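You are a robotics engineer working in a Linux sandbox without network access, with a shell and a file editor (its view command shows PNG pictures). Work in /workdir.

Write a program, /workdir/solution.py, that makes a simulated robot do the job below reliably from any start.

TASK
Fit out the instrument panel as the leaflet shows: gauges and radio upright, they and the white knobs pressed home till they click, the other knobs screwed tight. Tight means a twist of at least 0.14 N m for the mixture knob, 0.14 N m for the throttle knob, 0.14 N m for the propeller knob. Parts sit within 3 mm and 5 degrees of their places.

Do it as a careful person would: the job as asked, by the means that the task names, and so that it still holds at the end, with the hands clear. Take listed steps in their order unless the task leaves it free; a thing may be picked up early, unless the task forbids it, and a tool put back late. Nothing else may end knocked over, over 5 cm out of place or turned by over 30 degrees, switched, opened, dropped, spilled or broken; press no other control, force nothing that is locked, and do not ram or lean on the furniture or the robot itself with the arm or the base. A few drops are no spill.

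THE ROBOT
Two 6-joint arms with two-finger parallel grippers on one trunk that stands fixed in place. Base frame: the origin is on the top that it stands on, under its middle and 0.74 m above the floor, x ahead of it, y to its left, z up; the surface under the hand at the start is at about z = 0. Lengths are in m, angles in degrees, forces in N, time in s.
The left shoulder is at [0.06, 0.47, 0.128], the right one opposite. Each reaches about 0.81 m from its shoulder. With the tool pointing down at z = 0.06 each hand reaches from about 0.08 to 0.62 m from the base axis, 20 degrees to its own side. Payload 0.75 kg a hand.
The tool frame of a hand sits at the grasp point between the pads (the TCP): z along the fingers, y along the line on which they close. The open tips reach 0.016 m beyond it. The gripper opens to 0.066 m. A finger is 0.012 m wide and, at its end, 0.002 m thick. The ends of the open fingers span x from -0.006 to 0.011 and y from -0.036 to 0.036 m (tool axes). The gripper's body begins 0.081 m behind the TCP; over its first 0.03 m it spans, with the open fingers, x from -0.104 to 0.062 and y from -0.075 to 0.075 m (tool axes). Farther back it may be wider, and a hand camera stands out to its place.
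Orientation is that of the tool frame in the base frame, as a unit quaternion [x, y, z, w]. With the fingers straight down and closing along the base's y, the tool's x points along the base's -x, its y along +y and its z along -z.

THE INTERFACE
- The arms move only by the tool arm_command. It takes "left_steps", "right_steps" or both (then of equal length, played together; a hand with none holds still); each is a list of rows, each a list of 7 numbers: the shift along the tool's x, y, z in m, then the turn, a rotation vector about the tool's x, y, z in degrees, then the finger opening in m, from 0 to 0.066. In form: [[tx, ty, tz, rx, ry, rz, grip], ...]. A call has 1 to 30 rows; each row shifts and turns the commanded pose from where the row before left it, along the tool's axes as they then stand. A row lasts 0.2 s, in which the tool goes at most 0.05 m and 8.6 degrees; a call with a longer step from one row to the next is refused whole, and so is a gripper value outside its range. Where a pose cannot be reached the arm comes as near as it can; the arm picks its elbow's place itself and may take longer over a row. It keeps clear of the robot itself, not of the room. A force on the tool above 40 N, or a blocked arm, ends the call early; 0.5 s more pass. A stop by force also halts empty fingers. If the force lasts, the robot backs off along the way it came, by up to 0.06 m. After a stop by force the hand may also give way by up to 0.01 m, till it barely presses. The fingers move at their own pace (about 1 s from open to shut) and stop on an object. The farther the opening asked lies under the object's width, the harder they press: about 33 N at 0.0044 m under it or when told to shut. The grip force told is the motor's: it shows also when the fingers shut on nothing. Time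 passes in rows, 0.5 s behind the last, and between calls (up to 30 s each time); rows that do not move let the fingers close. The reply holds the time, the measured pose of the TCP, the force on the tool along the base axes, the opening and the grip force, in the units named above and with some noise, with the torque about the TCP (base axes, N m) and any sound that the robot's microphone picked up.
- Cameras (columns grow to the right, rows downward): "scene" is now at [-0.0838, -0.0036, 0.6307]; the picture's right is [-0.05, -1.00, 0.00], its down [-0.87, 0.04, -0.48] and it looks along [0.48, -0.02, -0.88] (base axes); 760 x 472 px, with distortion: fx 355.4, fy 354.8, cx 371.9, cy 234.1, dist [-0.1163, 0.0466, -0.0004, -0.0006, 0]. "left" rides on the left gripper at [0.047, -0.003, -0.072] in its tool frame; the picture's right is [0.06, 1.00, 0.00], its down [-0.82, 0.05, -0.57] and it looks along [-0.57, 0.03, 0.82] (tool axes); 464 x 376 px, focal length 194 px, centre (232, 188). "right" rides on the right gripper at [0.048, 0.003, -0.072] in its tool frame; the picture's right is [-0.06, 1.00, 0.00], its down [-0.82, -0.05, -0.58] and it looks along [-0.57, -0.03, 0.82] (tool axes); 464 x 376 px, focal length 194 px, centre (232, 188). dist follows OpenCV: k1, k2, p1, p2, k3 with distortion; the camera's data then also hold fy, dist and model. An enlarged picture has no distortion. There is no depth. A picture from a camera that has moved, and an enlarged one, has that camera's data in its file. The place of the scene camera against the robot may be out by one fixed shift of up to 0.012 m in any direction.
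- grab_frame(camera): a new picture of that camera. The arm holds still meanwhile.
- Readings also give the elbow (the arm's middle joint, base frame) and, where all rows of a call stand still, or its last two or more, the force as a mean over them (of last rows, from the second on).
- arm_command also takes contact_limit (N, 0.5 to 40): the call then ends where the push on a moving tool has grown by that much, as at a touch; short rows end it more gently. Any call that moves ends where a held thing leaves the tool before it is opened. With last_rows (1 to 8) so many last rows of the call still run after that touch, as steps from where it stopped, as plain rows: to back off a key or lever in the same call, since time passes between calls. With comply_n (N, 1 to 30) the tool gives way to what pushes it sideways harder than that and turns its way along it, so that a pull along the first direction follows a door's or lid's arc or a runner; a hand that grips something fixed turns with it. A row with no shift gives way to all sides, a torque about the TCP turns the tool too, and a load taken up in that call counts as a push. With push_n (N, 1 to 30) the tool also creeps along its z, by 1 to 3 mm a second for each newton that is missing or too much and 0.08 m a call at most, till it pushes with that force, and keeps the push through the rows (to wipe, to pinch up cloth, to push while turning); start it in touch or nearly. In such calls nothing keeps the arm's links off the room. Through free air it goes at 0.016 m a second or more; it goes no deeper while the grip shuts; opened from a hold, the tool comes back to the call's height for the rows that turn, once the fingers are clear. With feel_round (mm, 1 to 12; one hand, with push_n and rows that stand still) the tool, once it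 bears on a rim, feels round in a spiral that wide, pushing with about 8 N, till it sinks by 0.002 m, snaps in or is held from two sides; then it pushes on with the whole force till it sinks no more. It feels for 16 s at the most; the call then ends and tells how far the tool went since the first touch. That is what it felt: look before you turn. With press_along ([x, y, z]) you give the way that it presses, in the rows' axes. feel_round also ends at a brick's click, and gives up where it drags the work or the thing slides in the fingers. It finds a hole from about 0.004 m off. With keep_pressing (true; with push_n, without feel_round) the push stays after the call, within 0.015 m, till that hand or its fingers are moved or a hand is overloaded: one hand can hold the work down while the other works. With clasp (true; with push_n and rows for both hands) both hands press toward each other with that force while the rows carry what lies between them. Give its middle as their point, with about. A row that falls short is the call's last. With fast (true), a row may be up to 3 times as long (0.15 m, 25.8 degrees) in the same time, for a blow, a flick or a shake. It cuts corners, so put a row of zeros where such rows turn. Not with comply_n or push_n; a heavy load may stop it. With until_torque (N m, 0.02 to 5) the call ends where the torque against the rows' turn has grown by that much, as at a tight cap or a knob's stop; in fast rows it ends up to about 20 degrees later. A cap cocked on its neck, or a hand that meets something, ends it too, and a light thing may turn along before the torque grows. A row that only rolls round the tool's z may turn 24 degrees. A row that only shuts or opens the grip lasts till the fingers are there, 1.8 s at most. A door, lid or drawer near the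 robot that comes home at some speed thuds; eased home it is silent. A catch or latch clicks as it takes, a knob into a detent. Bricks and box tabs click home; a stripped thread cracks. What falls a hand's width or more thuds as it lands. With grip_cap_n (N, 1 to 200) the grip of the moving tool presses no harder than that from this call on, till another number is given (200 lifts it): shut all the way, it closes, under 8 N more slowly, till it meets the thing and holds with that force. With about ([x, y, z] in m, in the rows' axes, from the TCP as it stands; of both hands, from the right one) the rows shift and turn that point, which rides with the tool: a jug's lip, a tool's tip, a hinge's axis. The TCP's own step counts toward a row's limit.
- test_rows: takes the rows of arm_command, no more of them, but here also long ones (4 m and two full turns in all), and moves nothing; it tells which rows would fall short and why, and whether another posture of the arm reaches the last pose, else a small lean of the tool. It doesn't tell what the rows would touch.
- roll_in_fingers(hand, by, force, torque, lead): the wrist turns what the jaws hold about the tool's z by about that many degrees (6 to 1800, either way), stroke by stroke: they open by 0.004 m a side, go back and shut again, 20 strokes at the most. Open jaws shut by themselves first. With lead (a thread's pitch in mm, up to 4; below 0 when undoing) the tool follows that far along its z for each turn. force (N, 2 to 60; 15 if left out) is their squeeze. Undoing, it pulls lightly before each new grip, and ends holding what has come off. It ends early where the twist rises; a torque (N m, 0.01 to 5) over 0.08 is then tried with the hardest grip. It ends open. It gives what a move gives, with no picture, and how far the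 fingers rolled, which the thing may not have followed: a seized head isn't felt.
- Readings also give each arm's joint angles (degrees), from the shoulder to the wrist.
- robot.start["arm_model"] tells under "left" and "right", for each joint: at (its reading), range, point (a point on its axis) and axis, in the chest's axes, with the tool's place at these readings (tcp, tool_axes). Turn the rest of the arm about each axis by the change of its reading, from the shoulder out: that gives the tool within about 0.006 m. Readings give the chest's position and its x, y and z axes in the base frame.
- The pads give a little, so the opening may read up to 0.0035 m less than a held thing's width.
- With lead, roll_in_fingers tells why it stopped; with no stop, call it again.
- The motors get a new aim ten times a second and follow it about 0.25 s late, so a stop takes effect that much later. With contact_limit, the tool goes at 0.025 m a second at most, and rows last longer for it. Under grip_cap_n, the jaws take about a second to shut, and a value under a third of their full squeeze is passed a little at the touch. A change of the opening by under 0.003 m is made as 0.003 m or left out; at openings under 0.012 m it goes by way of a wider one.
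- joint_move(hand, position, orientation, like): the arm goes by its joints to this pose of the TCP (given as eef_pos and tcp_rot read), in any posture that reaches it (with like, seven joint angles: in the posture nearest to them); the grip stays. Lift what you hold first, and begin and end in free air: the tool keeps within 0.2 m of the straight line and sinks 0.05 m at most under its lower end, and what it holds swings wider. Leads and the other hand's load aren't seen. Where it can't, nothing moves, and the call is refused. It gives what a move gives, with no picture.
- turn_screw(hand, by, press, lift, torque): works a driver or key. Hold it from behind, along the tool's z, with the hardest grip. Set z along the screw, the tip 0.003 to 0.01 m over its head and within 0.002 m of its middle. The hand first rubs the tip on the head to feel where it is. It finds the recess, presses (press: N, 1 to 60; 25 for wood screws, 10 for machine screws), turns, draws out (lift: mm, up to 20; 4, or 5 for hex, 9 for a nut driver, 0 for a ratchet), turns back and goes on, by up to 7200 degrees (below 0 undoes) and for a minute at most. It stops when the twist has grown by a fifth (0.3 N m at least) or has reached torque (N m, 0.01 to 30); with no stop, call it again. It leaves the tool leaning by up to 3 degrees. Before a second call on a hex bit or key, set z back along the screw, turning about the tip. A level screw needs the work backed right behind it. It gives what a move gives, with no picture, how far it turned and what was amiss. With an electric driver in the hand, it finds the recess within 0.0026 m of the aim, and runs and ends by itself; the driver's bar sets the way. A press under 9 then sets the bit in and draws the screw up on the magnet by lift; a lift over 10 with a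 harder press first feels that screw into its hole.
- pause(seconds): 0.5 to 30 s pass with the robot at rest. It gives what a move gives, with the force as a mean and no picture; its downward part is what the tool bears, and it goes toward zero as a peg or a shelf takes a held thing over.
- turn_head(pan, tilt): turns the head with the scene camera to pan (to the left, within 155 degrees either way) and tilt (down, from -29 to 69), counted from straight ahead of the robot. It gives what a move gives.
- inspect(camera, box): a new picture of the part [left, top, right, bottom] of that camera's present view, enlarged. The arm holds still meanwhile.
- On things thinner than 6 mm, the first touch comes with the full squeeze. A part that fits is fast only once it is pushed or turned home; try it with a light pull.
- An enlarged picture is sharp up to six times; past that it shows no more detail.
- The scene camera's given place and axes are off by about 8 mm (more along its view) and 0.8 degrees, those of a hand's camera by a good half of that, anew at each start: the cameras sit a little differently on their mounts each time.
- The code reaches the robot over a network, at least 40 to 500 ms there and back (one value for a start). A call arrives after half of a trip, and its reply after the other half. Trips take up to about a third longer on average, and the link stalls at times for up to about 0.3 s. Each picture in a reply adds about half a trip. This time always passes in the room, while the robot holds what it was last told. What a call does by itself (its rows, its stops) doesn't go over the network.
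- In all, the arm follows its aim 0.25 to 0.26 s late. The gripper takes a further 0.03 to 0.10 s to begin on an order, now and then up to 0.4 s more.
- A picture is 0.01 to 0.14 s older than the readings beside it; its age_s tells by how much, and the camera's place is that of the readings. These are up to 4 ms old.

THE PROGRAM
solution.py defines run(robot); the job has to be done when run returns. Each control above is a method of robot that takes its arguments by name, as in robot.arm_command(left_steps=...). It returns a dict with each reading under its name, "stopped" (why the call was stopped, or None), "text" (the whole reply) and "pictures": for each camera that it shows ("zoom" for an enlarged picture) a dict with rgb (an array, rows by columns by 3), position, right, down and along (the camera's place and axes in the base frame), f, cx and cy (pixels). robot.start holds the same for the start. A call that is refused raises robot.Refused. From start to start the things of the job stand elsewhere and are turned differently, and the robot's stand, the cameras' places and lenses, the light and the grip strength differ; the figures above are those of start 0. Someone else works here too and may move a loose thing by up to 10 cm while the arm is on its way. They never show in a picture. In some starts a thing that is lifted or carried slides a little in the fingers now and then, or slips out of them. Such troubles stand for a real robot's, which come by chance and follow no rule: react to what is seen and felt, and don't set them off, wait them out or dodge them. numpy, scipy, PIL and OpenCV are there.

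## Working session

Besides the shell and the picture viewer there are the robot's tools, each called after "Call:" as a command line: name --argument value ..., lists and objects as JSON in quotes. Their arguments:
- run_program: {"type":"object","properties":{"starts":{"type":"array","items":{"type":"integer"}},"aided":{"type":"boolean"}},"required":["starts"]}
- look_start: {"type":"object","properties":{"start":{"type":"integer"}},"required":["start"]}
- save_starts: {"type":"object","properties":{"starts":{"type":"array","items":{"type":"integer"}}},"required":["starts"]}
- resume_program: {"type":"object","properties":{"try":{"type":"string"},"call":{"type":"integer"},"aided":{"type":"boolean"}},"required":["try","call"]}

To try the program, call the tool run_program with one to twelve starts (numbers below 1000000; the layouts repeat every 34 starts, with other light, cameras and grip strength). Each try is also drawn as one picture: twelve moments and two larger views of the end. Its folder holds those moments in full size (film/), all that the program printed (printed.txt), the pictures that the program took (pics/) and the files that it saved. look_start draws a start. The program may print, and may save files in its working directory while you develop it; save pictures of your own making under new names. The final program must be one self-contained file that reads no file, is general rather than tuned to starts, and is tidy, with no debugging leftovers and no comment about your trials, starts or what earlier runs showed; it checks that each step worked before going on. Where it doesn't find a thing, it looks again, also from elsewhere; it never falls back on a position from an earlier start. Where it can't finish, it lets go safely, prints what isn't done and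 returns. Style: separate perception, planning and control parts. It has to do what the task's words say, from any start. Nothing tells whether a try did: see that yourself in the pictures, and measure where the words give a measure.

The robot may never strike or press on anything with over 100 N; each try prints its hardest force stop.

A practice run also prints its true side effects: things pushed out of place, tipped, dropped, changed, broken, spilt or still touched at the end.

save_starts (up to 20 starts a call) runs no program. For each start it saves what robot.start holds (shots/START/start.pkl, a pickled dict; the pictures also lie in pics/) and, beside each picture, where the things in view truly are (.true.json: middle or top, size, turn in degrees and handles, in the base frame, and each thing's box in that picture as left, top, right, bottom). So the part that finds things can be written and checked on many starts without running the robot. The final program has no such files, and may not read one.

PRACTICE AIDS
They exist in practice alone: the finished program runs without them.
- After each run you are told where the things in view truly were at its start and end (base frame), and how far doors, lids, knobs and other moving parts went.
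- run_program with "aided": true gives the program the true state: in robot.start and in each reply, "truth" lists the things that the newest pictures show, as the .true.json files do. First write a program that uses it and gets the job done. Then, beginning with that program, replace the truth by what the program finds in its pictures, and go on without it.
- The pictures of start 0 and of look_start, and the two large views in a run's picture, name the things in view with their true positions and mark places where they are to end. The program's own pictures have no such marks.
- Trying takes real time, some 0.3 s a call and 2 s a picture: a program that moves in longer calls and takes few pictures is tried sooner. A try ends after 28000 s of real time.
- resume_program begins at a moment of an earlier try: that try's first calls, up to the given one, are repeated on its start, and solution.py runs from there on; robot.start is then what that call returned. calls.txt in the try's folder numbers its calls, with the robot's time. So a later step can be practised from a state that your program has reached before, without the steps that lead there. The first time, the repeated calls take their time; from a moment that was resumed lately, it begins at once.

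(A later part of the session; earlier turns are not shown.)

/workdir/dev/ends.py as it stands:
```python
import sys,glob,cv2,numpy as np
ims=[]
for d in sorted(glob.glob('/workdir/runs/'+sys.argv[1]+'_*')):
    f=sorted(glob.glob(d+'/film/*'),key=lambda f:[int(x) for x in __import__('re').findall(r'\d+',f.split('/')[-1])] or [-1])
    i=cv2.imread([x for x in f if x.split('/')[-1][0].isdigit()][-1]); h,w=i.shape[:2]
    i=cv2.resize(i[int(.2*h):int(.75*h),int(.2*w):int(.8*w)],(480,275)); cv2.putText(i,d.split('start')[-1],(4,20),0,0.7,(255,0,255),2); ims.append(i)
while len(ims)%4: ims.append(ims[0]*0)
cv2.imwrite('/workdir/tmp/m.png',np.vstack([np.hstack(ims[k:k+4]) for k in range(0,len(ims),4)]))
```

Call:
run_program --starts '[185,186,187,188,223,224,191,192,197,235,193,194]'

```text
start 185: the program ran to its end; ended at 1367 s after 803 calls; force stops 6, the hardest at 40 N; side effects: none; picture: runs/049_start185/film.png
truly, at the start (base frame, m): airspeed gauge middle [0.288, 0.379, 0.017], turned -84.0 degrees; horizon gauge middle [0.074, 0.255, 0.023], turned -72.0 degrees; altitude gauge middle [0.194, 0.34, 0.02], turned -91.0 degrees; turn gauge middle [0.437, 0.283, 0.018], turned 66.0 degrees; heading gauge middle [0.439, 0.403, 0.021], turned 11.0 degrees; climb gauge middle [0.319, 0.275, 0.015], turned -33.0 degrees; radio module middle [0.398, -0.212, 0.016], turned -36.0 degrees; radio knob middle [0.219, -0.225, 0.007], turned -42.0 degrees; radio knob middle [0.157, -0.362, 0.007], turned -120.0 degrees; mixture knob middle [0.458, 0.043, 0.01], turned 16.0 degrees; throttle knob middle [0.154, -0.293, 0.01], turned 98.0 degrees; propeller knob middle [0.065, -0.122, 0.01], turned 89.0 degrees; leaflet middle [0.646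, -0.038, 0.133], turned -86.0 degrees
truly, at the end (base frame, m): airspeed gauge middle [0.366, 0.168, 0.047], turned -90.0 degrees; horizon gauge middle [0.366, 0.092, 0.041], turned -90.0 degrees; altitude gauge middle [0.366, 0.016, 0.044], turned -90.0 degrees; turn gauge middle [0.288, 0.168, 0.045], turned -90.0 degrees; heading gauge middle [0.288, 0.092, 0.042], turned -90.0 degrees; climb gauge middle [0.288, 0.016, 0.048], turned -90.0 degrees; radio module middle [0.212, 0.092, 0.049], turned -90.0 degrees; radio knob middle [0.212, 0.132, 0.07], turned 88.0 degrees; radio knob middle [0.212, 0.052, 0.07], turned 172.0 degrees; mixture knob middle [0.224, -0.072, 0.084], turned 140.0 degrees; throttle knob middle [0.364, -0.072, 0.084], turned 180.0 degrees; propeller knob middle [0.294, -0.072, 0.084], turned 147.0 degrees
Fitted the airspeed gauge
Trouble: the horizon gauge is not where the hand expects it
Fitted the horizon gauge
Trouble: the fingers do not hold the altitude gauge
Fitted the altitude gauge
Trouble: the turn gauge has swung in the fingers
Fitted the turn gauge
Fitted the heading gauge
Trouble: the fingers do not hold the climb gauge
Fitted the climb gauge
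Fitted the radio
Fitted the volume knob
Fitted the tuning knob
Trouble: the hand was stopped while it turned the mixture knob
Fitted the mixture knob
Fitted the propeller knob
Fitted the throttle knob

start 186: the program ran to its end; ended at 942 s after 636 calls; force stops 2, the hardest at 40 N; side effects: none; picture: runs/049_start186/film.png
truly, at the start (base frame, m): airspeed gauge middle [0.192, 0.336, 0.017], turned -137.0 degrees; horizon gauge middle [0.296, 0.308, 0.023], turned -176.0 degrees; altitude gauge middle [0.567, 0.347, 0.02], turned -1.0 degrees; turn gauge middle [0.49, 0.233, 0.018], turned 139.0 degrees; heading gauge middle [0.043, 0.273, 0.021], turned 21.0 degrees; climb gauge middle [0.036, 0.17, 0.015], turned -160.0 degrees; radio module middle [0.2, -0.325, 0.016], turned 48.0 degrees; radio knob middle [0.324, -0.302, 0.007], turned 158.0 degrees; radio knob middle [0.479, -0.309, 0.007], turned 81.0 degrees; mixture knob middle [0.255, -0.177, 0.01], turned -2.0 degrees; throttle knob middle [0.335, -0.172, 0.01], turned 136.0 degrees; propeller knob middle [0.298, -0.42, 0.01], turned 40.0 degrees; leaflet middle [0.612, -0.056, 0.133], turned -101.0 degrees
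truly, at the end (base frame, m): airspeed gauge middle [0.366, 0.168, 0.047], turned -90.0 degrees; horizon gauge middle [0.366, 0.092, 0.041], turned -90.0 degrees; altitude gauge middle [0.366, 0.016, 0.044], turned -90.0 degrees; turn gauge middle [0.288, 0.168, 0.045], turned -90.0 degrees; heading gauge middle [0.288, 0.092, 0.042], turned -90.0 degrees; climb gauge middle [0.288, 0.016, 0.048], turned -90.0 degrees; radio module middle [0.212, 0.092, 0.049], turned -90.0 degrees; radio knob middle [0.212, 0.132, 0.07], turned -48.0 degrees; radio knob middle [0.212, 0.052, 0.07], turned 165.0 degrees; mixture knob middle [0.224, -0.072, 0.084], turned 66.0 degrees; throttle knob middle [0.364, -0.072, 0.084], turned -156.0 degrees; propeller knob middle [0.294, -0.072, 0.084], turned -178.0 degrees
Fitted the airspeed gauge
Fitted the horizon gauge
Fitted the altitude gauge
Fitted the turn gauge
Trouble: the left arm was stopped on its way
Fitted the heading gauge
Fitted the climb gauge
Fitted the radio
Fitted the volume knob
Fitted the tuning knob
Fitted the mixture knob
Fitted the propeller knob
Fitted the throttle knob

start 187: the program ran to its end; ended at 1307 s after 845 calls; force stops 5, the hardest at 40 N; side effects: none; picture: runs/049_start187/film.png
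truly, at the start (base frame, m): airspeed gauge middle [0.272, 0.488, 0.017], turned -109.0 degrees; altitude gauge middle [0.468, 0.494, 0.02], turned 162.0 degrees; turn gauge middle [0.267, 0.394, 0.018], turned -10.0 degrees; heading gauge middle [0.379, 0.463, 0.021], turned 106.0 degrees; climb gauge middle [0.015, 0.256, 0.015], turned 41.0 degrees; radio module middle [0.369, -0.186, 0.016], turned 1.0 degrees; radio knob middle [0.442, -0.031, 0.007], turned -49.0 degrees; radio knob middle [0.396, -0.136, 0.007], turned -161.0 degrees; mixture knob middle [0.051, -0.224, 0.01], turned -147.0 degrees; throttle knob middle [0.254, -0.079, 0.01], turned -83.0 degrees; propeller knob middle [0.184, -0.273, 0.01], turned -92.0 degrees; mug middle [0.69, -0.41, 0.048], turned -110.0 degrees
truly, at the end (base frame, m): airspeed gauge middle [0.366, 0.268, 0.047], turned -90.0 degrees; horizon gauge middle [0.366, 0.192, 0.041], turned -90.0 degrees; altitude gauge middle [0.366, 0.116, 0.044], turned -91.0 degrees; turn gauge middle [0.288, 0.268, 0.045], turned -90.0 degrees; heading gauge middle [0.288, 0.192, 0.042], turned -90.0 degrees; climb gauge middle [0.288, 0.116, 0.048], turned -90.0 degrees; radio module middle [0.212, 0.192, 0.049], turned -90.0 degrees; radio knob middle [0.212, 0.152, 0.07], turned 76.0 degrees; radio knob middle [0.212, 0.232, 0.07], turned 177.0 degrees; mixture knob middle [0.224, 0.028, 0.084], turned -87.0 degrees; throttle knob middle [0.364, 0.028, 0.084], turned 16.0 degrees; propeller knob middle [0.294, 0.028, 0.084], turned 9.0 degrees
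Fitted the airspeed gauge
Trouble: the horizon gauge has swung in the fingers
Fitted the horizon gauge
Fitted the altitude gauge
Trouble: the turn gauge has swung in the fingers
Trouble: the turn gauge has swung in the fingers
Fitted the turn gauge
Trouble: the left arm was stopped on its way
Trouble: the heading gauge is not where the hand expects it
Fitted the heading gauge
Fitted the climb gauge
Fitted the radio
Fitted the volume knob
Fitted the tuning knob
Fitted the mixture knob
Fitted the propeller knob
Fitted the throttle knob

start 188: the program ran to its end; ended at 1192 s after 780 calls; force stops 0; side effects: none; picture: runs/049_start188/film.png
truly, at the start (base frame, m): airspeed gauge middle [0.407, 0.073, 0.017], turned 55.0 degrees; horizon gauge middle [0.266, 0.184, 0.023], turned 93.0 degrees; altitude gauge middle [0.315, 0.076, 0.02], turned -26.0 degrees; turn gauge middle [0.43, 0.196, 0.018], turned 157.0 degrees; heading gauge middle [0.17, 0.071, 0.021], turned -7.0 degrees; climb gauge middle [0.325, 0.281, 0.015], turned 99.0 degrees; radio module middle [0.069, -0.153, 0.016], turned 89.0 degrees; radio knob middle [0.488, -0.299, 0.007], turned -82.0 degrees; radio knob middle [0.338, -0.56, 0.007], turned -28.0 degrees; mixture knob middle [0.224, -0.472, 0.01], turned 72.0 degrees; throttle knob middle [0.106, -0.268, 0.01], turned 176.0 degrees; propeller knob middle [0.372, -0.462, 0.01], turned 16.0 degrees; leaflet middle [0.647, -0.209, 0.133], turned -88.0 degrees
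truly, at the end (base frame, m): airspeed gauge middle [0.366, -0.032, 0.047], turned -90.0 degrees; horizon gauge middle [0.366, -0.108, 0.041], turned -90.0 degrees; altitude gauge middle [0.366, -0.184, 0.044], turned -90.0 degrees; turn gauge middle [0.288, -0.032, 0.045], turned -90.0 degrees; heading gauge middle [0.288, -0.108, 0.042], turned -90.0 degrees; climb gauge middle [0.288, -0.184, 0.048], turned -90.0 degrees; radio module middle [0.212, -0.108, 0.049], turned -90.0 degrees; radio knob middle [0.212, -0.068, 0.07], turned 24.0 degrees; radio knob middle [0.212, -0.148, 0.07], turned 148.0 degrees; mixture knob middle [0.224, -0.272, 0.084], turned -147.0 degrees; throttle knob middle [0.364, -0.272, 0.084], turned 121.0 degrees; propeller knob middle [0.294, -0.272, 0.084], turned 135.0 degrees
Fitted the airspeed gauge
Fitted the horizon gauge
Trouble: the altitude gauge has swung in the fingers
Trouble: the fingers do not hold the altitude gauge
Fitted the altitude gauge
Fitted the turn gauge
Fitted the heading gauge
Trouble: the climb gauge has swung in the fingers
Fitted the climb gauge
Trouble: the fingers do not hold the radio
Fitted the radio
Fitted the volume knob
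Fitted the tuning knob
Fitted the mixture knob
Fitted the propeller knob
Fitted the throttle knob

start 223: the program ran to its end; ended at 1040 s after 650 calls; force stops 2, the hardest at 40 N; side effects: none; picture: runs/049_start223/film.png
truly, at the start (base frame, m): airspeed gauge middle [0.24, 0.333, 0.017], turned -9.0 degrees; horizon gauge middle [0.531, 0.132, 0.023], turned 109.0 degrees; altitude gauge middle [0.467, -0.054, 0.02], turned -12.0 degrees; turn gauge middle [0.491, 0.291, 0.018], turned 66.0 degrees; heading gauge middle [0.115, 0.209, 0.021], turned -3.0 degrees; climb gauge middle [0.373, 0.169, 0.015], turned -74.0 degrees; radio module middle [0.449, -0.158, 0.016], turned 102.0 degrees; radio knob middle [0.487, -0.346, 0.007], turned 116.0 degrees; radio knob middle [0.477, -0.285, 0.007], turned -100.0 degrees; mixture knob middle [0.351, -0.386, 0.01], turned 18.0 degrees; throttle knob middle [0.121, -0.229, 0.01], turned 0.0 degrees; propeller knob middle [0.198, -0.445, 0.01], turned 108.0 degrees; leaflet middle [0.628, -0.154, 0.133], turned -91.0 degrees
truly, at the end (base frame, m): airspeed gauge middle [0.366, -0.032, 0.047], turned -89.0 degrees; horizon gauge middle [0.366, -0.108, 0.041], turned -90.0 degrees; altitude gauge middle [0.366, -0.184, 0.044], turned -91.0 degrees; turn gauge middle [0.288, -0.032, 0.045], turned -90.0 degrees; heading gauge middle [0.288, -0.108, 0.042], turned -90.0 degrees; climb gauge middle [0.288, -0.184, 0.048], turned -90.0 degrees; radio module middle [0.212, -0.108, 0.049], turned -90.0 degrees; radio knob middle [0.212, -0.068, 0.07], turned 111.0 degrees; radio knob middle [0.212, -0.148, 0.07], turned -89.0 degrees; mixture knob middle [0.224, -0.272,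 0.084], turned 82.0 degrees; throttle knob middle [0.364, -0.272, 0.084], turned -52.0 degrees; propeller knob middle [0.294, -0.272, 0.084], turned -161.0 degrees
Fitted the airspeed gauge
Fitted the horizon gauge
Fitted the altitude gauge
Fitted the turn gauge
Fitted the heading gauge
Fitted the climb gauge
Fitted the radio
Fitted the volume knob
Fitted the tuning knob
Fitted the mixture knob
Fitted the propeller knob
Fitted the throttle knob

start 224: the program ran to its end; ended at 890 s after 670 calls; force stops 5, the hardest at 40 N; side effects: none; picture: runs/049_start224/film.png
truly, at the start (base frame, m): airspeed gauge middle [0.37, 0.259, 0.017], turned -61.0 degrees; horizon gauge middle [0.054, 0.121, 0.023], turned 21.0 degrees; altitude gauge middle [0.17, 0.072, 0.02], turned 148.0 degrees; turn gauge middle [0.374, 0.094, 0.018], turned -168.0 degrees; heading gauge middle [0.14, 0.248, 0.021], turned 44.0 degrees; climb gauge middle [0.45, -0.168, 0.015], turned -168.0 degrees; radio module middle [0.572, -0.389, 0.016], turned -26.0 degrees; radio knob middle [0.437, -0.359, 0.007], turned 4.0 degrees; radio knob middle [0.15, -0.574, 0.007], turned 33.0 degrees; mixture knob middle [0.324, -0.397, 0.01], turned -137.0 degrees; throttle knob middle [0.227, -0.445, 0.01], turned 107.0 degrees; propeller knob middle [0.169, -0.623, 0.01], turned -135.0 degrees; leaflet middle [0.645, -0.053, 0.133], turned -84.0 degrees
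truly, at the end (base frame, m): airspeed gauge middle [0.366, -0.032, 0.047], turned -90.0 degrees; horizon gauge middle [0.366, -0.108, 0.041], turned -90.0 degrees; altitude gauge middle [0.366, -0.184, 0.044], turned -90.0 degrees; turn gauge middle [0.288, -0.032, 0.045], turned -90.0 degrees; heading gauge middle [0.288, -0.108, 0.042], turned -90.0 degrees; climb gauge middle [0.288, -0.184, 0.048], turned -90.0 degrees; radio module middle [0.212, -0.108, 0.049], turned -90.0 degrees; radio knob middle [0.212, -0.068, 0.07], turned -155.0 degrees; radio knob middle [0.212, -0.148, 0.07], turned -154.0 degrees; mixture knob middle [0.224, -0.272, 0.084], turned -12.0 degrees; throttle knob middle [0.364, -0.272, 0.084], turned -167.0 degrees; propeller knob middle [0.294, -0.272, 0.084], turned 57.0 degrees
Fitted the airspeed gauge
Fitted the horizon gauge
Fitted the altitude gauge
Fitted the turn gauge
Fitted the heading gauge
Fitted the climb gauge
Fitted the radio
Fitted the volume knob
Fitted the tuning knob
Fitted the mixture knob
Fitted the propeller knob
Fitted the throttle knob

start 191: the program ran to its end; ended at 838 s after 612 calls; force stops 1, the hardest at 40 N; side effects: none; picture: runs/049_start191/film.png
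truly, at the start (base frame, m): airspeed gauge middle [0.228, 0.297, 0.017], turned -47.0 degrees; horizon gauge middle [0.147, 0.18, 0.023], turned -170.0 degrees; altitude gauge middle [0.255, 0.198, 0.02], turned -134.0 degrees; turn gauge middle [0.356, 0.327, 0.018], turned 168.0 degrees; heading gauge middle [0.022, 0.196, 0.021], turned 150.0 degrees; climb gauge middle [0.019, -0.098, 0.015], turned 70.0 degrees; radio module middle [0.177, -0.325, 0.016], turned -90.0 degrees; radio knob middle [0.26, -0.365, 0.007], turned -178.0 degrees; radio knob middle [0.41, -0.286, 0.007], turned -11.0 degrees; mixture knob middle [0.068, -0.321, 0.01], turned -171.0 degrees; throttle knob middle [0.331, -0.284, 0.01], turned 75.0 degrees; propeller knob middle [0.361, -0.367, 0.01], turned -68.0 degrees; leaflet middle [0.583, -0.144, 0.133], turned -83.0 degrees
truly, at the end (base frame, m): airspeed gauge middle [0.316, 0.068, 0.047], turned -90.0 degrees; horizon gauge middle [0.316, -0.008, 0.041], turned -90.0 degrees; altitude gauge middle [0.316, -0.084, 0.044], turned -90.0 degrees; turn gauge middle [0.238, 0.068, 0.045], turned -90.0 degrees; heading gauge middle [0.238, -0.008, 0.042], turned -90.0 degrees; climb gauge middle [0.238, -0.084, 0.048], turned -90.0 degrees; radio module middle [0.162, -0.008, 0.049], turned -90.0 degrees; radio knob middle [0.162, -0.048, 0.07], turned -40.0 degrees; radio knob middle [0.162, 0.032, 0.07], turned -48.0 degrees; mixture knob middle [0.174, -0.172, 0.084], turned -40.0 degrees; throttle knob middle [0.314, -0.172, 0.084], turned 146.0 degrees; propeller knob middle [0.244, -0.172, 0.084], turned 62.0 degrees
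Fitted the airspeed gauge
Fitted the horizon gauge
Fitted the altitude gauge
Fitted the turn gauge
Fitted the heading gauge
Fitted the climb gauge
Fitted the radio
Fitted the volume knob
Fitted the tuning knob
Fitted the mixture knob
Fitted the propeller knob
Fitted the throttle knob

start 192: the program ran to its end; ended at 926 s after 679 calls; force stops 1, the hardest at 40 N; side effects: none; picture: runs/049_start192/film.png
truly, at the start (base frame, m): airspeed gauge middle [0.483, 0.09, 0.017], turned -152.0 degrees; horizon gauge middle [0.24, 0.411, 0.023], turned 48.0 degrees; altitude gauge middle [0.144, 0.341, 0.02], turned -167.0 degrees; turn gauge middle [0.374, 0.609, 0.018], turned -171.0 degrees; heading gauge middle [0.213, 0.564, 0.021], turned 42.0 degrees; climb gauge middle [0.338, 0.485, 0.015], turned -20.0 degrees; radio module middle [0.199, -0.248, 0.016], turned -76.0 degrees; radio knob middle [0.477, -0.171, 0.007], turned 140.0 degrees; radio knob middle [0.438, 0.004, 0.007], turned 23.0 degrees; mixture knob middle [0.09, -0.064, 0.01], turned -109.0 degrees; throttle knob middle [0.236, -0.064, 0.01], turned -20.0 degrees; propeller knob middle [0.083, 0.044, 0.01], turned -31.0 degrees; leaflet middle [0.648, 0.224, 0.133], turned -92.0 degrees
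truly, at the end (base frame, m): airspeed gauge middle [0.366, 0.268, 0.047], turned -90.0 degrees; horizon gauge middle [0.366, 0.192, 0.041], turned -90.0 degrees; altitude gauge middle [0.366, 0.116, 0.044], turned -90.0 degrees; turn gauge middle [0.288, 0.268, 0.045], turned -90.0 degrees; heading gauge middle [0.288, 0.192, 0.042], turned -90.0 degrees; climb gauge middle [0.288, 0.116, 0.048], turned -90.0 degrees; radio module middle [0.212, 0.192, 0.049], turned -90.0 degrees; radio knob middle [0.212, 0.232, 0.07], turned 144.0 degrees; radio knob middle [0.212, 0.152, 0.07], turned -27.0 degrees; mixture knob middle [0.224, 0.028, 0.084], turned -90.0 degrees; throttle knob middle [0.364, 0.028, 0.084], turned 116.0 degrees; propeller knob middle [0.294, 0.028, 0.084], turned -7.0 degrees
Fitted the airspeed gauge
Fitted the horizon gauge
Trouble: the altitude gauge is not where the hand expects it
Fitted the altitude gauge
Fitted the turn gauge
Fitted the heading gauge
Fitted the climb gauge
Fitted the radio
Fitted the volume knob
Fitted the tuning knob
Fitted the mixture knob
Fitted the propeller knob
Fitted the throttle knob

start 197: the program ran to its end; ended at 983 s after 769 calls; force stops 4, the hardest at 40 N; side effects: none; picture: runs/049_start197/film.png
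truly, at the start (base frame, m): airspeed gauge middle [0.217, 0.14, 0.017], turned 15.0 degrees; horizon gauge middle [0.316, 0.144, 0.023], turned -48.0 degrees; altitude gauge middle [0.443, 0.179, 0.02], turned 6.0 degrees; turn gauge middle [0.387, 0.051, 0.018], turned 21.0 degrees; heading gauge middle [0.133, 0.298, 0.021], turned -7.0 degrees; climb gauge middle [0.108, 0.06, 0.015], turned -75.0 degrees; radio module middle [0.128, -0.185, 0.016], turned -63.0 degrees; radio knob middle [0.321, -0.453, 0.007], turned -72.0 degrees; radio knob middle [0.455, -0.453, 0.007], turned -60.0 degrees; mixture knob middle [0.193, -0.538, 0.01], turned -125.0 degrees; throttle knob middle [0.048, -0.337, 0.01], turned 149.0 degrees; propeller knob middle [0.341, -0.376, 0.01], turned -179.0 degrees
truly, at the end (base frame, m): airspeed gauge middle [0.366, -0.032, 0.047], turned -90.0 degrees; horizon gauge middle [0.366, -0.108, 0.041], turned -90.0 degrees; altitude gauge middle [0.366, -0.184, 0.044], turned -90.0 degrees; turn gauge middle [0.288, -0.032, 0.045], turned -90.0 degrees; heading gauge middle [0.288, -0.108, 0.042], turned -90.0 degrees; climb gauge middle [0.288, -0.184, 0.048], turned -90.0 degrees; radio module middle [0.212, -0.108, 0.049], turned -90.0 degrees; radio knob middle [0.212, -0.148, 0.07], turned 82.0 degrees; radio knob middle [0.212, -0.068, 0.07], turned 96.0 degrees; mixture knob middle [0.224, -0.272, 0.084], turned 39.0 degrees; throttle knob middle [0.364, -0.272, 0.084], turned 171.0 degrees; propeller knob middle [0.294, -0.272, 0.084], turned -122.0 degrees
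Fitted the airspeed gauge
Fitted the horizon gauge
Fitted the altitude gauge
Fitted the turn gauge
Fitted the heading gauge
Fitted the climb gauge
Fitted the radio
Fitted the volume knob
Fitted the tuning knob
Fitted the mixture knob
Fitted the propeller knob
Fitted the throttle knob

start 235: the program ran to its end; ended at 831 s after 633 calls; force stops 0; side effects: none; picture: runs/049_start235/film.png
truly, at the start (base frame, m): airspeed gauge middle [0.353, 0.101, 0.017], turned -114.0 degrees; horizon gauge middle [0.232, 0.087, 0.023], turned 94.0 degrees; altitude gauge middle [0.148, 0.153, 0.02], turned 98.0 degrees; turn gauge middle [0.425, 0.274, 0.018], turned -20.0 degrees; heading gauge middle [0.271, 0.184, 0.021], turned 82.0 degrees; climb gauge middle [0.113, 0.073, 0.015], turned 8.0 degrees; radio module middle [0.38, -0.555, 0.016], turned -14.0 degrees; radio knob middle [0.095, -0.223, 0.007], turned 113.0 degrees; radio knob middle [0.164, -0.364, 0.007], turned -1.0 degrees; mixture knob middle [0.418, -0.374, 0.01], turned -9.0 degrees; throttle knob middle [0.125, -0.092, 0.01], turned -20.0 degrees; propeller knob middle [0.166, -0.546, 0.01], turned -108.0 degrees; leaflet middle [0.587, -0.198, 0.133], turned -87.0 degrees
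truly, at the end (base frame, m): airspeed gauge middle [0.366, -0.032, 0.047], turned -90.0 degrees; horizon gauge middle [0.366, -0.108, 0.041], turned -90.0 degrees; altitude gauge middle [0.366, -0.184, 0.044], turned -90.0 degrees; turn gauge middle [0.288, -0.032, 0.045], turned -90.0 degrees; heading gauge middle [0.288, -0.108, 0.042], turned -90.0 degrees; climb gauge middle [0.288, -0.184, 0.048], turned -90.0 degrees; radio module middle [0.212, -0.108, 0.049], turned -90.0 degrees; radio knob middle [0.212, -0.068, 0.07], turned -170.0 degrees; radio knob middle [0.212, -0.148, 0.07], turned 9.0 degrees; mixture knob middle [0.224, -0.272, 0.084], turned -38.0 degrees; throttle knob middle [0.364, -0.272, 0.084], turned -66.0 degrees; propeller knob middle [0.294, -0.272, 0.084], turned 62.0 degrees
Fitted the airspeed gauge
Fitted the horizon gauge
Fitted the altitude gauge
Fitted the turn gauge
Fitted the heading gauge
Fitted the climb gauge
Fitted the radio
Fitted the volume knob
Fitted the tuning knob
Trouble: the mixture knob is not where the hand expects it
Fitted the mixture knob
Fitted the propeller knob
Fitted the throttle knob

start 193: the program ran to its end; ended at 1054 s after 639 calls; force stops 4, the hardest at 40 N; side effects: none; picture: runs/049_start193/film.png
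truly, at the start (base frame, m): airspeed gauge middle [0.297, 0.383, 0.017], turned 96.0 degrees; horizon gauge middle [0.118, 0.229, 0.023], turned 107.0 degrees; altitude gauge middle [0.225, 0.435, 0.02], turned 0.0 degrees; turn gauge middle [0.427, 0.419, 0.018], turned -179.0 degrees; heading gauge middle [0.021, 0.311, 0.021], turned -117.0 degrees; climb gauge middle [0.477, 0.099, 0.015], turned -160.0 degrees; radio module middle [0.455, -0.108, 0.016], turned 62.0 degrees; radio knob middle [0.108, -0.119, 0.007], turned -4.0 degrees; radio knob middle [0.315, -0.163, 0.007], turned 1.0 degrees; mixture knob middle [0.421, -0.395, 0.01], turned -55.0 degrees; throttle knob middle [0.23, -0.3, 0.01], turned 60.0 degrees; propeller knob middle [0.312, -0.233, 0.01], turned -136.0 degrees; leaflet middle [0.627, 0.068, 0.133], turned -90.0 degrees
truly, at the end (base frame, m): airspeed gauge middle [0.366, 0.168, 0.047], turned -90.0 degrees; horizon gauge middle [0.366, 0.092, 0.041], turned -90.0 degrees; altitude gauge middle [0.366, 0.016, 0.044], turned -90.0 degrees; turn gauge middle [0.288, 0.168, 0.045], turned -90.0 degrees; heading gauge middle [0.288, 0.092, 0.042], turned -90.0 degrees; climb gauge middle [0.288, 0.016, 0.048], turned -90.0 degrees; radio module middle [0.212, 0.092, 0.049], turned -90.0 degrees; radio knob middle [0.212, 0.132, 0.07], turned 167.0 degrees; radio knob middle [0.212, 0.052, 0.07], turned -94.0 degrees; mixture knob middle [0.224, -0.072, 0.084], turned 91.0 degrees; throttle knob middle [0.364, -0.072, 0.084], turned 148.0 degrees; propeller knob middle [0.294, -0.072, 0.084], turned -30.0 degrees
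Trouble: the airspeed gauge is not where the hand expects it
Fitted the airspeed gauge
Fitted the horizon gauge
Fitted the altitude gauge
Fitted the turn gauge
Fitted the heading gauge
Fitted the climb gauge
Fitted the radio
Fitted the volume knob
Fitted the tuning knob
Fitted the mixture knob
Fitted the propeller knob
Fitted the throttle knob

start 194: the program ran to its end; ended at 1011 s after 659 calls; force stops 0; side effects: none; picture: runs/049_start194/film.png
truly, at the start (base frame, m): airspeed gauge middle [0.325, 0.44, 0.017], turned -94.0 degrees; horizon gauge middle [0.459, 0.22, 0.023], turned -168.0 degrees; altitude gauge middle [0.504, 0.467, 0.02], turned -106.0 degrees; turn gauge middle [0.534, 0.317, 0.018], turned -107.0 degrees; heading gauge middle [0.332, 0.317, 0.021], turned 9.0 degrees; climb gauge middle [0.057, 0.171, 0.015], turned 95.0 degrees; radio module middle [0.236, -0.279, 0.016], turned -24.0 degrees; radio knob middle [0.268, -0.199, 0.007], turned 146.0 degrees; radio knob middle [0.073, -0.172, 0.007], turned 156.0 degrees; mixture knob middle [0.316, -0.198, 0.01], turned -9.0 degrees; throttle knob middle [0.097, -0.127, 0.01], turned 10.0 degrees; propeller knob middle [0.307, -0.421, 0.01], turned -32.0 degrees; leaflet middle [0.609, -0.026, 0.133], turned -91.0 degrees
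truly, at the end (base frame, m): airspeed gauge middle [0.366, 0.168, 0.047], turned -90.0 degrees; horizon gauge middle [0.366, 0.092, 0.041], turned -90.0 degrees; altitude gauge middle [0.366, 0.016, 0.044], turned -90.0 degrees; turn gauge middle [0.288, 0.168, 0.045], turned -90.0 degrees; heading gauge middle [0.288, 0.092, 0.042], turned -90.0 degrees; climb gauge middle [0.288, 0.016, 0.048], turned -90.0 degrees; radio module middle [0.212, 0.092, 0.049], turned -90.0 degrees; radio knob middle [0.212, 0.132, 0.07], turned -45.0 degrees; radio knob middle [0.212, 0.052, 0.07], turned 54.0 degrees; mixture knob middle [0.224, -0.072, 0.084], turned 99.0 degrees; throttle knob middle [0.364, -0.072, 0.084], turned 70.0 degrees; propeller knob middle [0.294, -0.072, 0.084], turned 113.0 degrees
Fitted the airspeed gauge
Trouble: the fingers do not hold the horizon gauge
Fitted the horizon gauge
Fitted the altitude gauge
Fitted the turn gauge
Fitted the heading gauge
Fitted the climb gauge
Fitted the radio
Fitted the volume knob
Fitted the tuning knob
Fitted the mixture knob
Fitted the propeller knob
Fitted the throttle knob
```

```bash
cd /workdir/dev; cmp final_e.py ../solution.py && echo same; python3 ends.py 049; grep -c Fitted ../runs/049*/printed.txt; grep -h Trouble ../runs/049*/printed.txt | sed -E 's/the (airspeed|horizon|altitude|turn|heading|climb) gauge|the radio|the (mixture|propeller|throttle) knob/PART/' | sort | uniq -c; grep -il "thud" ../runs/049*/calls.txt; head -5 ../runs/049_start185/calls.txt; grep -n -i -E "#.*(start [0-9]|trial|run [0-9]|earlier|debug|todo)" ../solution.py; sed -n 1,16p ../solution.py
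```

```text
same
../runs/049_start185/printed.txt:12
../runs/049_start186/printed.txt:12
../runs/049_start187/printed.txt:12
../runs/049_start188/printed.txt:12
../runs/049_start191/printed.txt:12
../runs/049_start192/printed.txt:12
../runs/049_start193/printed.txt:12
../runs/049_start194/printed.txt:12
../runs/049_start197/printed.txt:12
../runs/049_start223/printed.txt:12
../runs/049_start224/printed.txt:12
../runs/049_start235/printed.txt:12
      6 Trouble: PART has swung in the fingers
      5 Trouble: PART is not where the hand expects it
      5 Trouble: the fingers do not hold PART
      1 Trouble: the hand was stopped while it turned PART
      2 Trouble: the left arm was stopped on its way
1 0.9 s joint_move
2 2.0 s joint_move
3 5.2 s arm_command
4 9.5 s arm_command
5 11.0 s turn_head
"""Fit out the instrument panel: six gauges, the radio, two white knobs and three screw knobs.

Perception finds the panel and the parts with the scene camera and measures them with the hand cameras.
Planning picks an arm, a grasp and a free path. Control moves the soft arms and seats each part.
"""
import base64
import contextlib
import itertools
import math
from dataclasses import dataclass, replace

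import cv2
import numpy as np
from scipy.optimize import least_squares
from scipy.spatial.transform import Rotation
```

View /workdir/tmp/m.png

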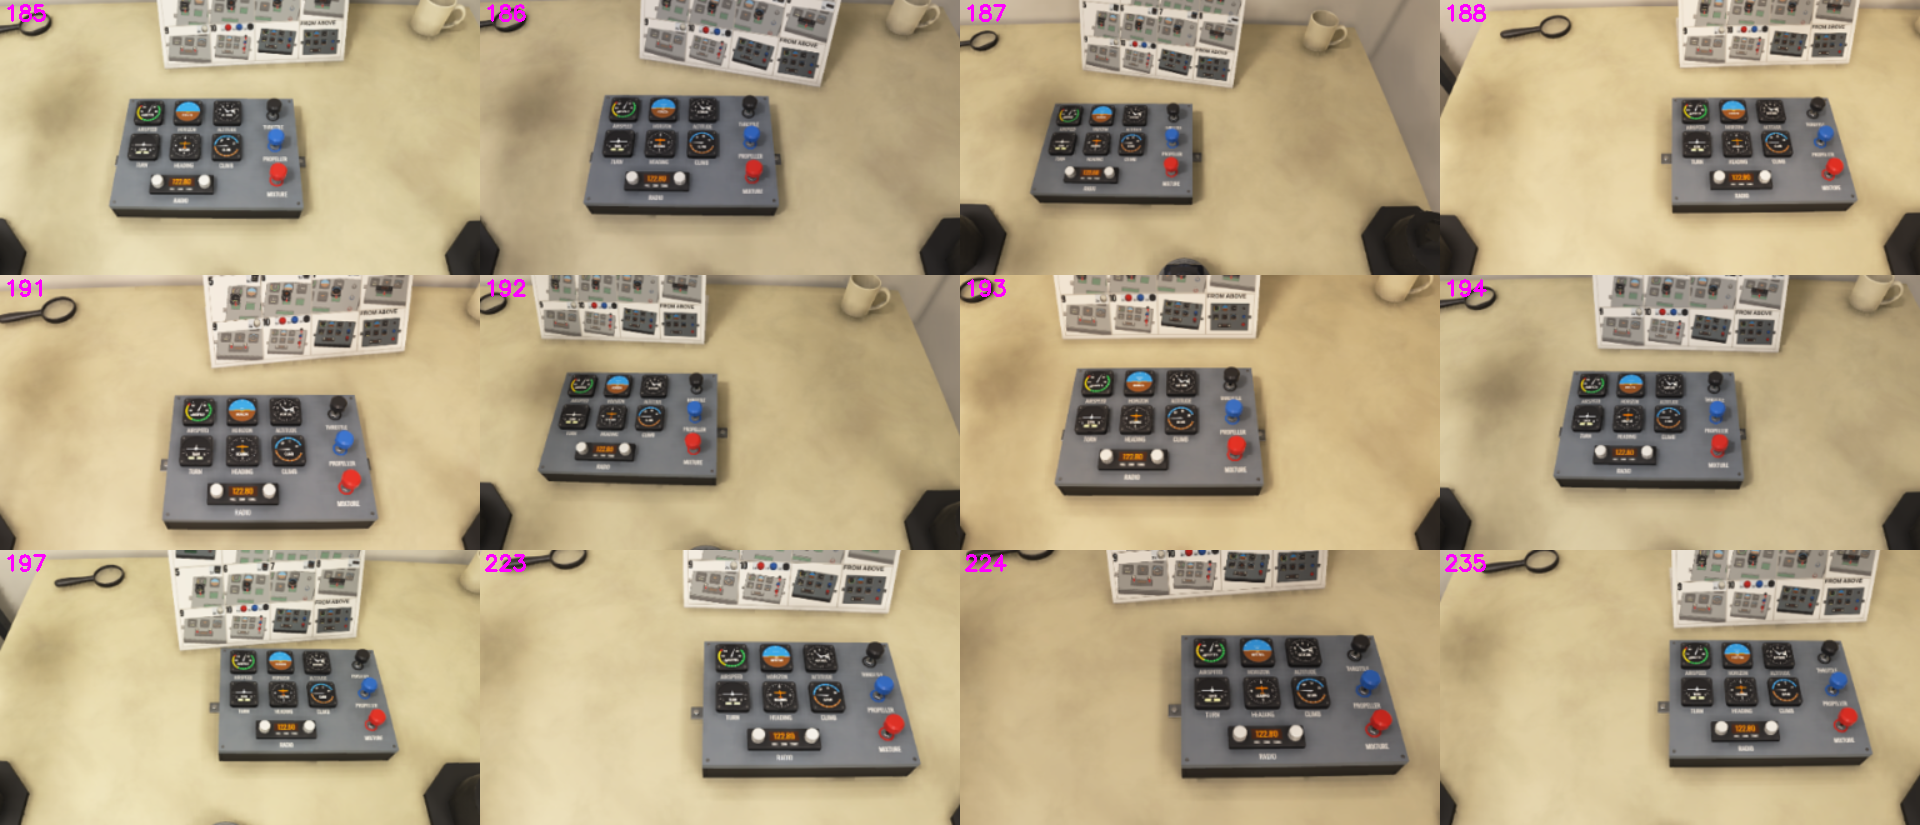

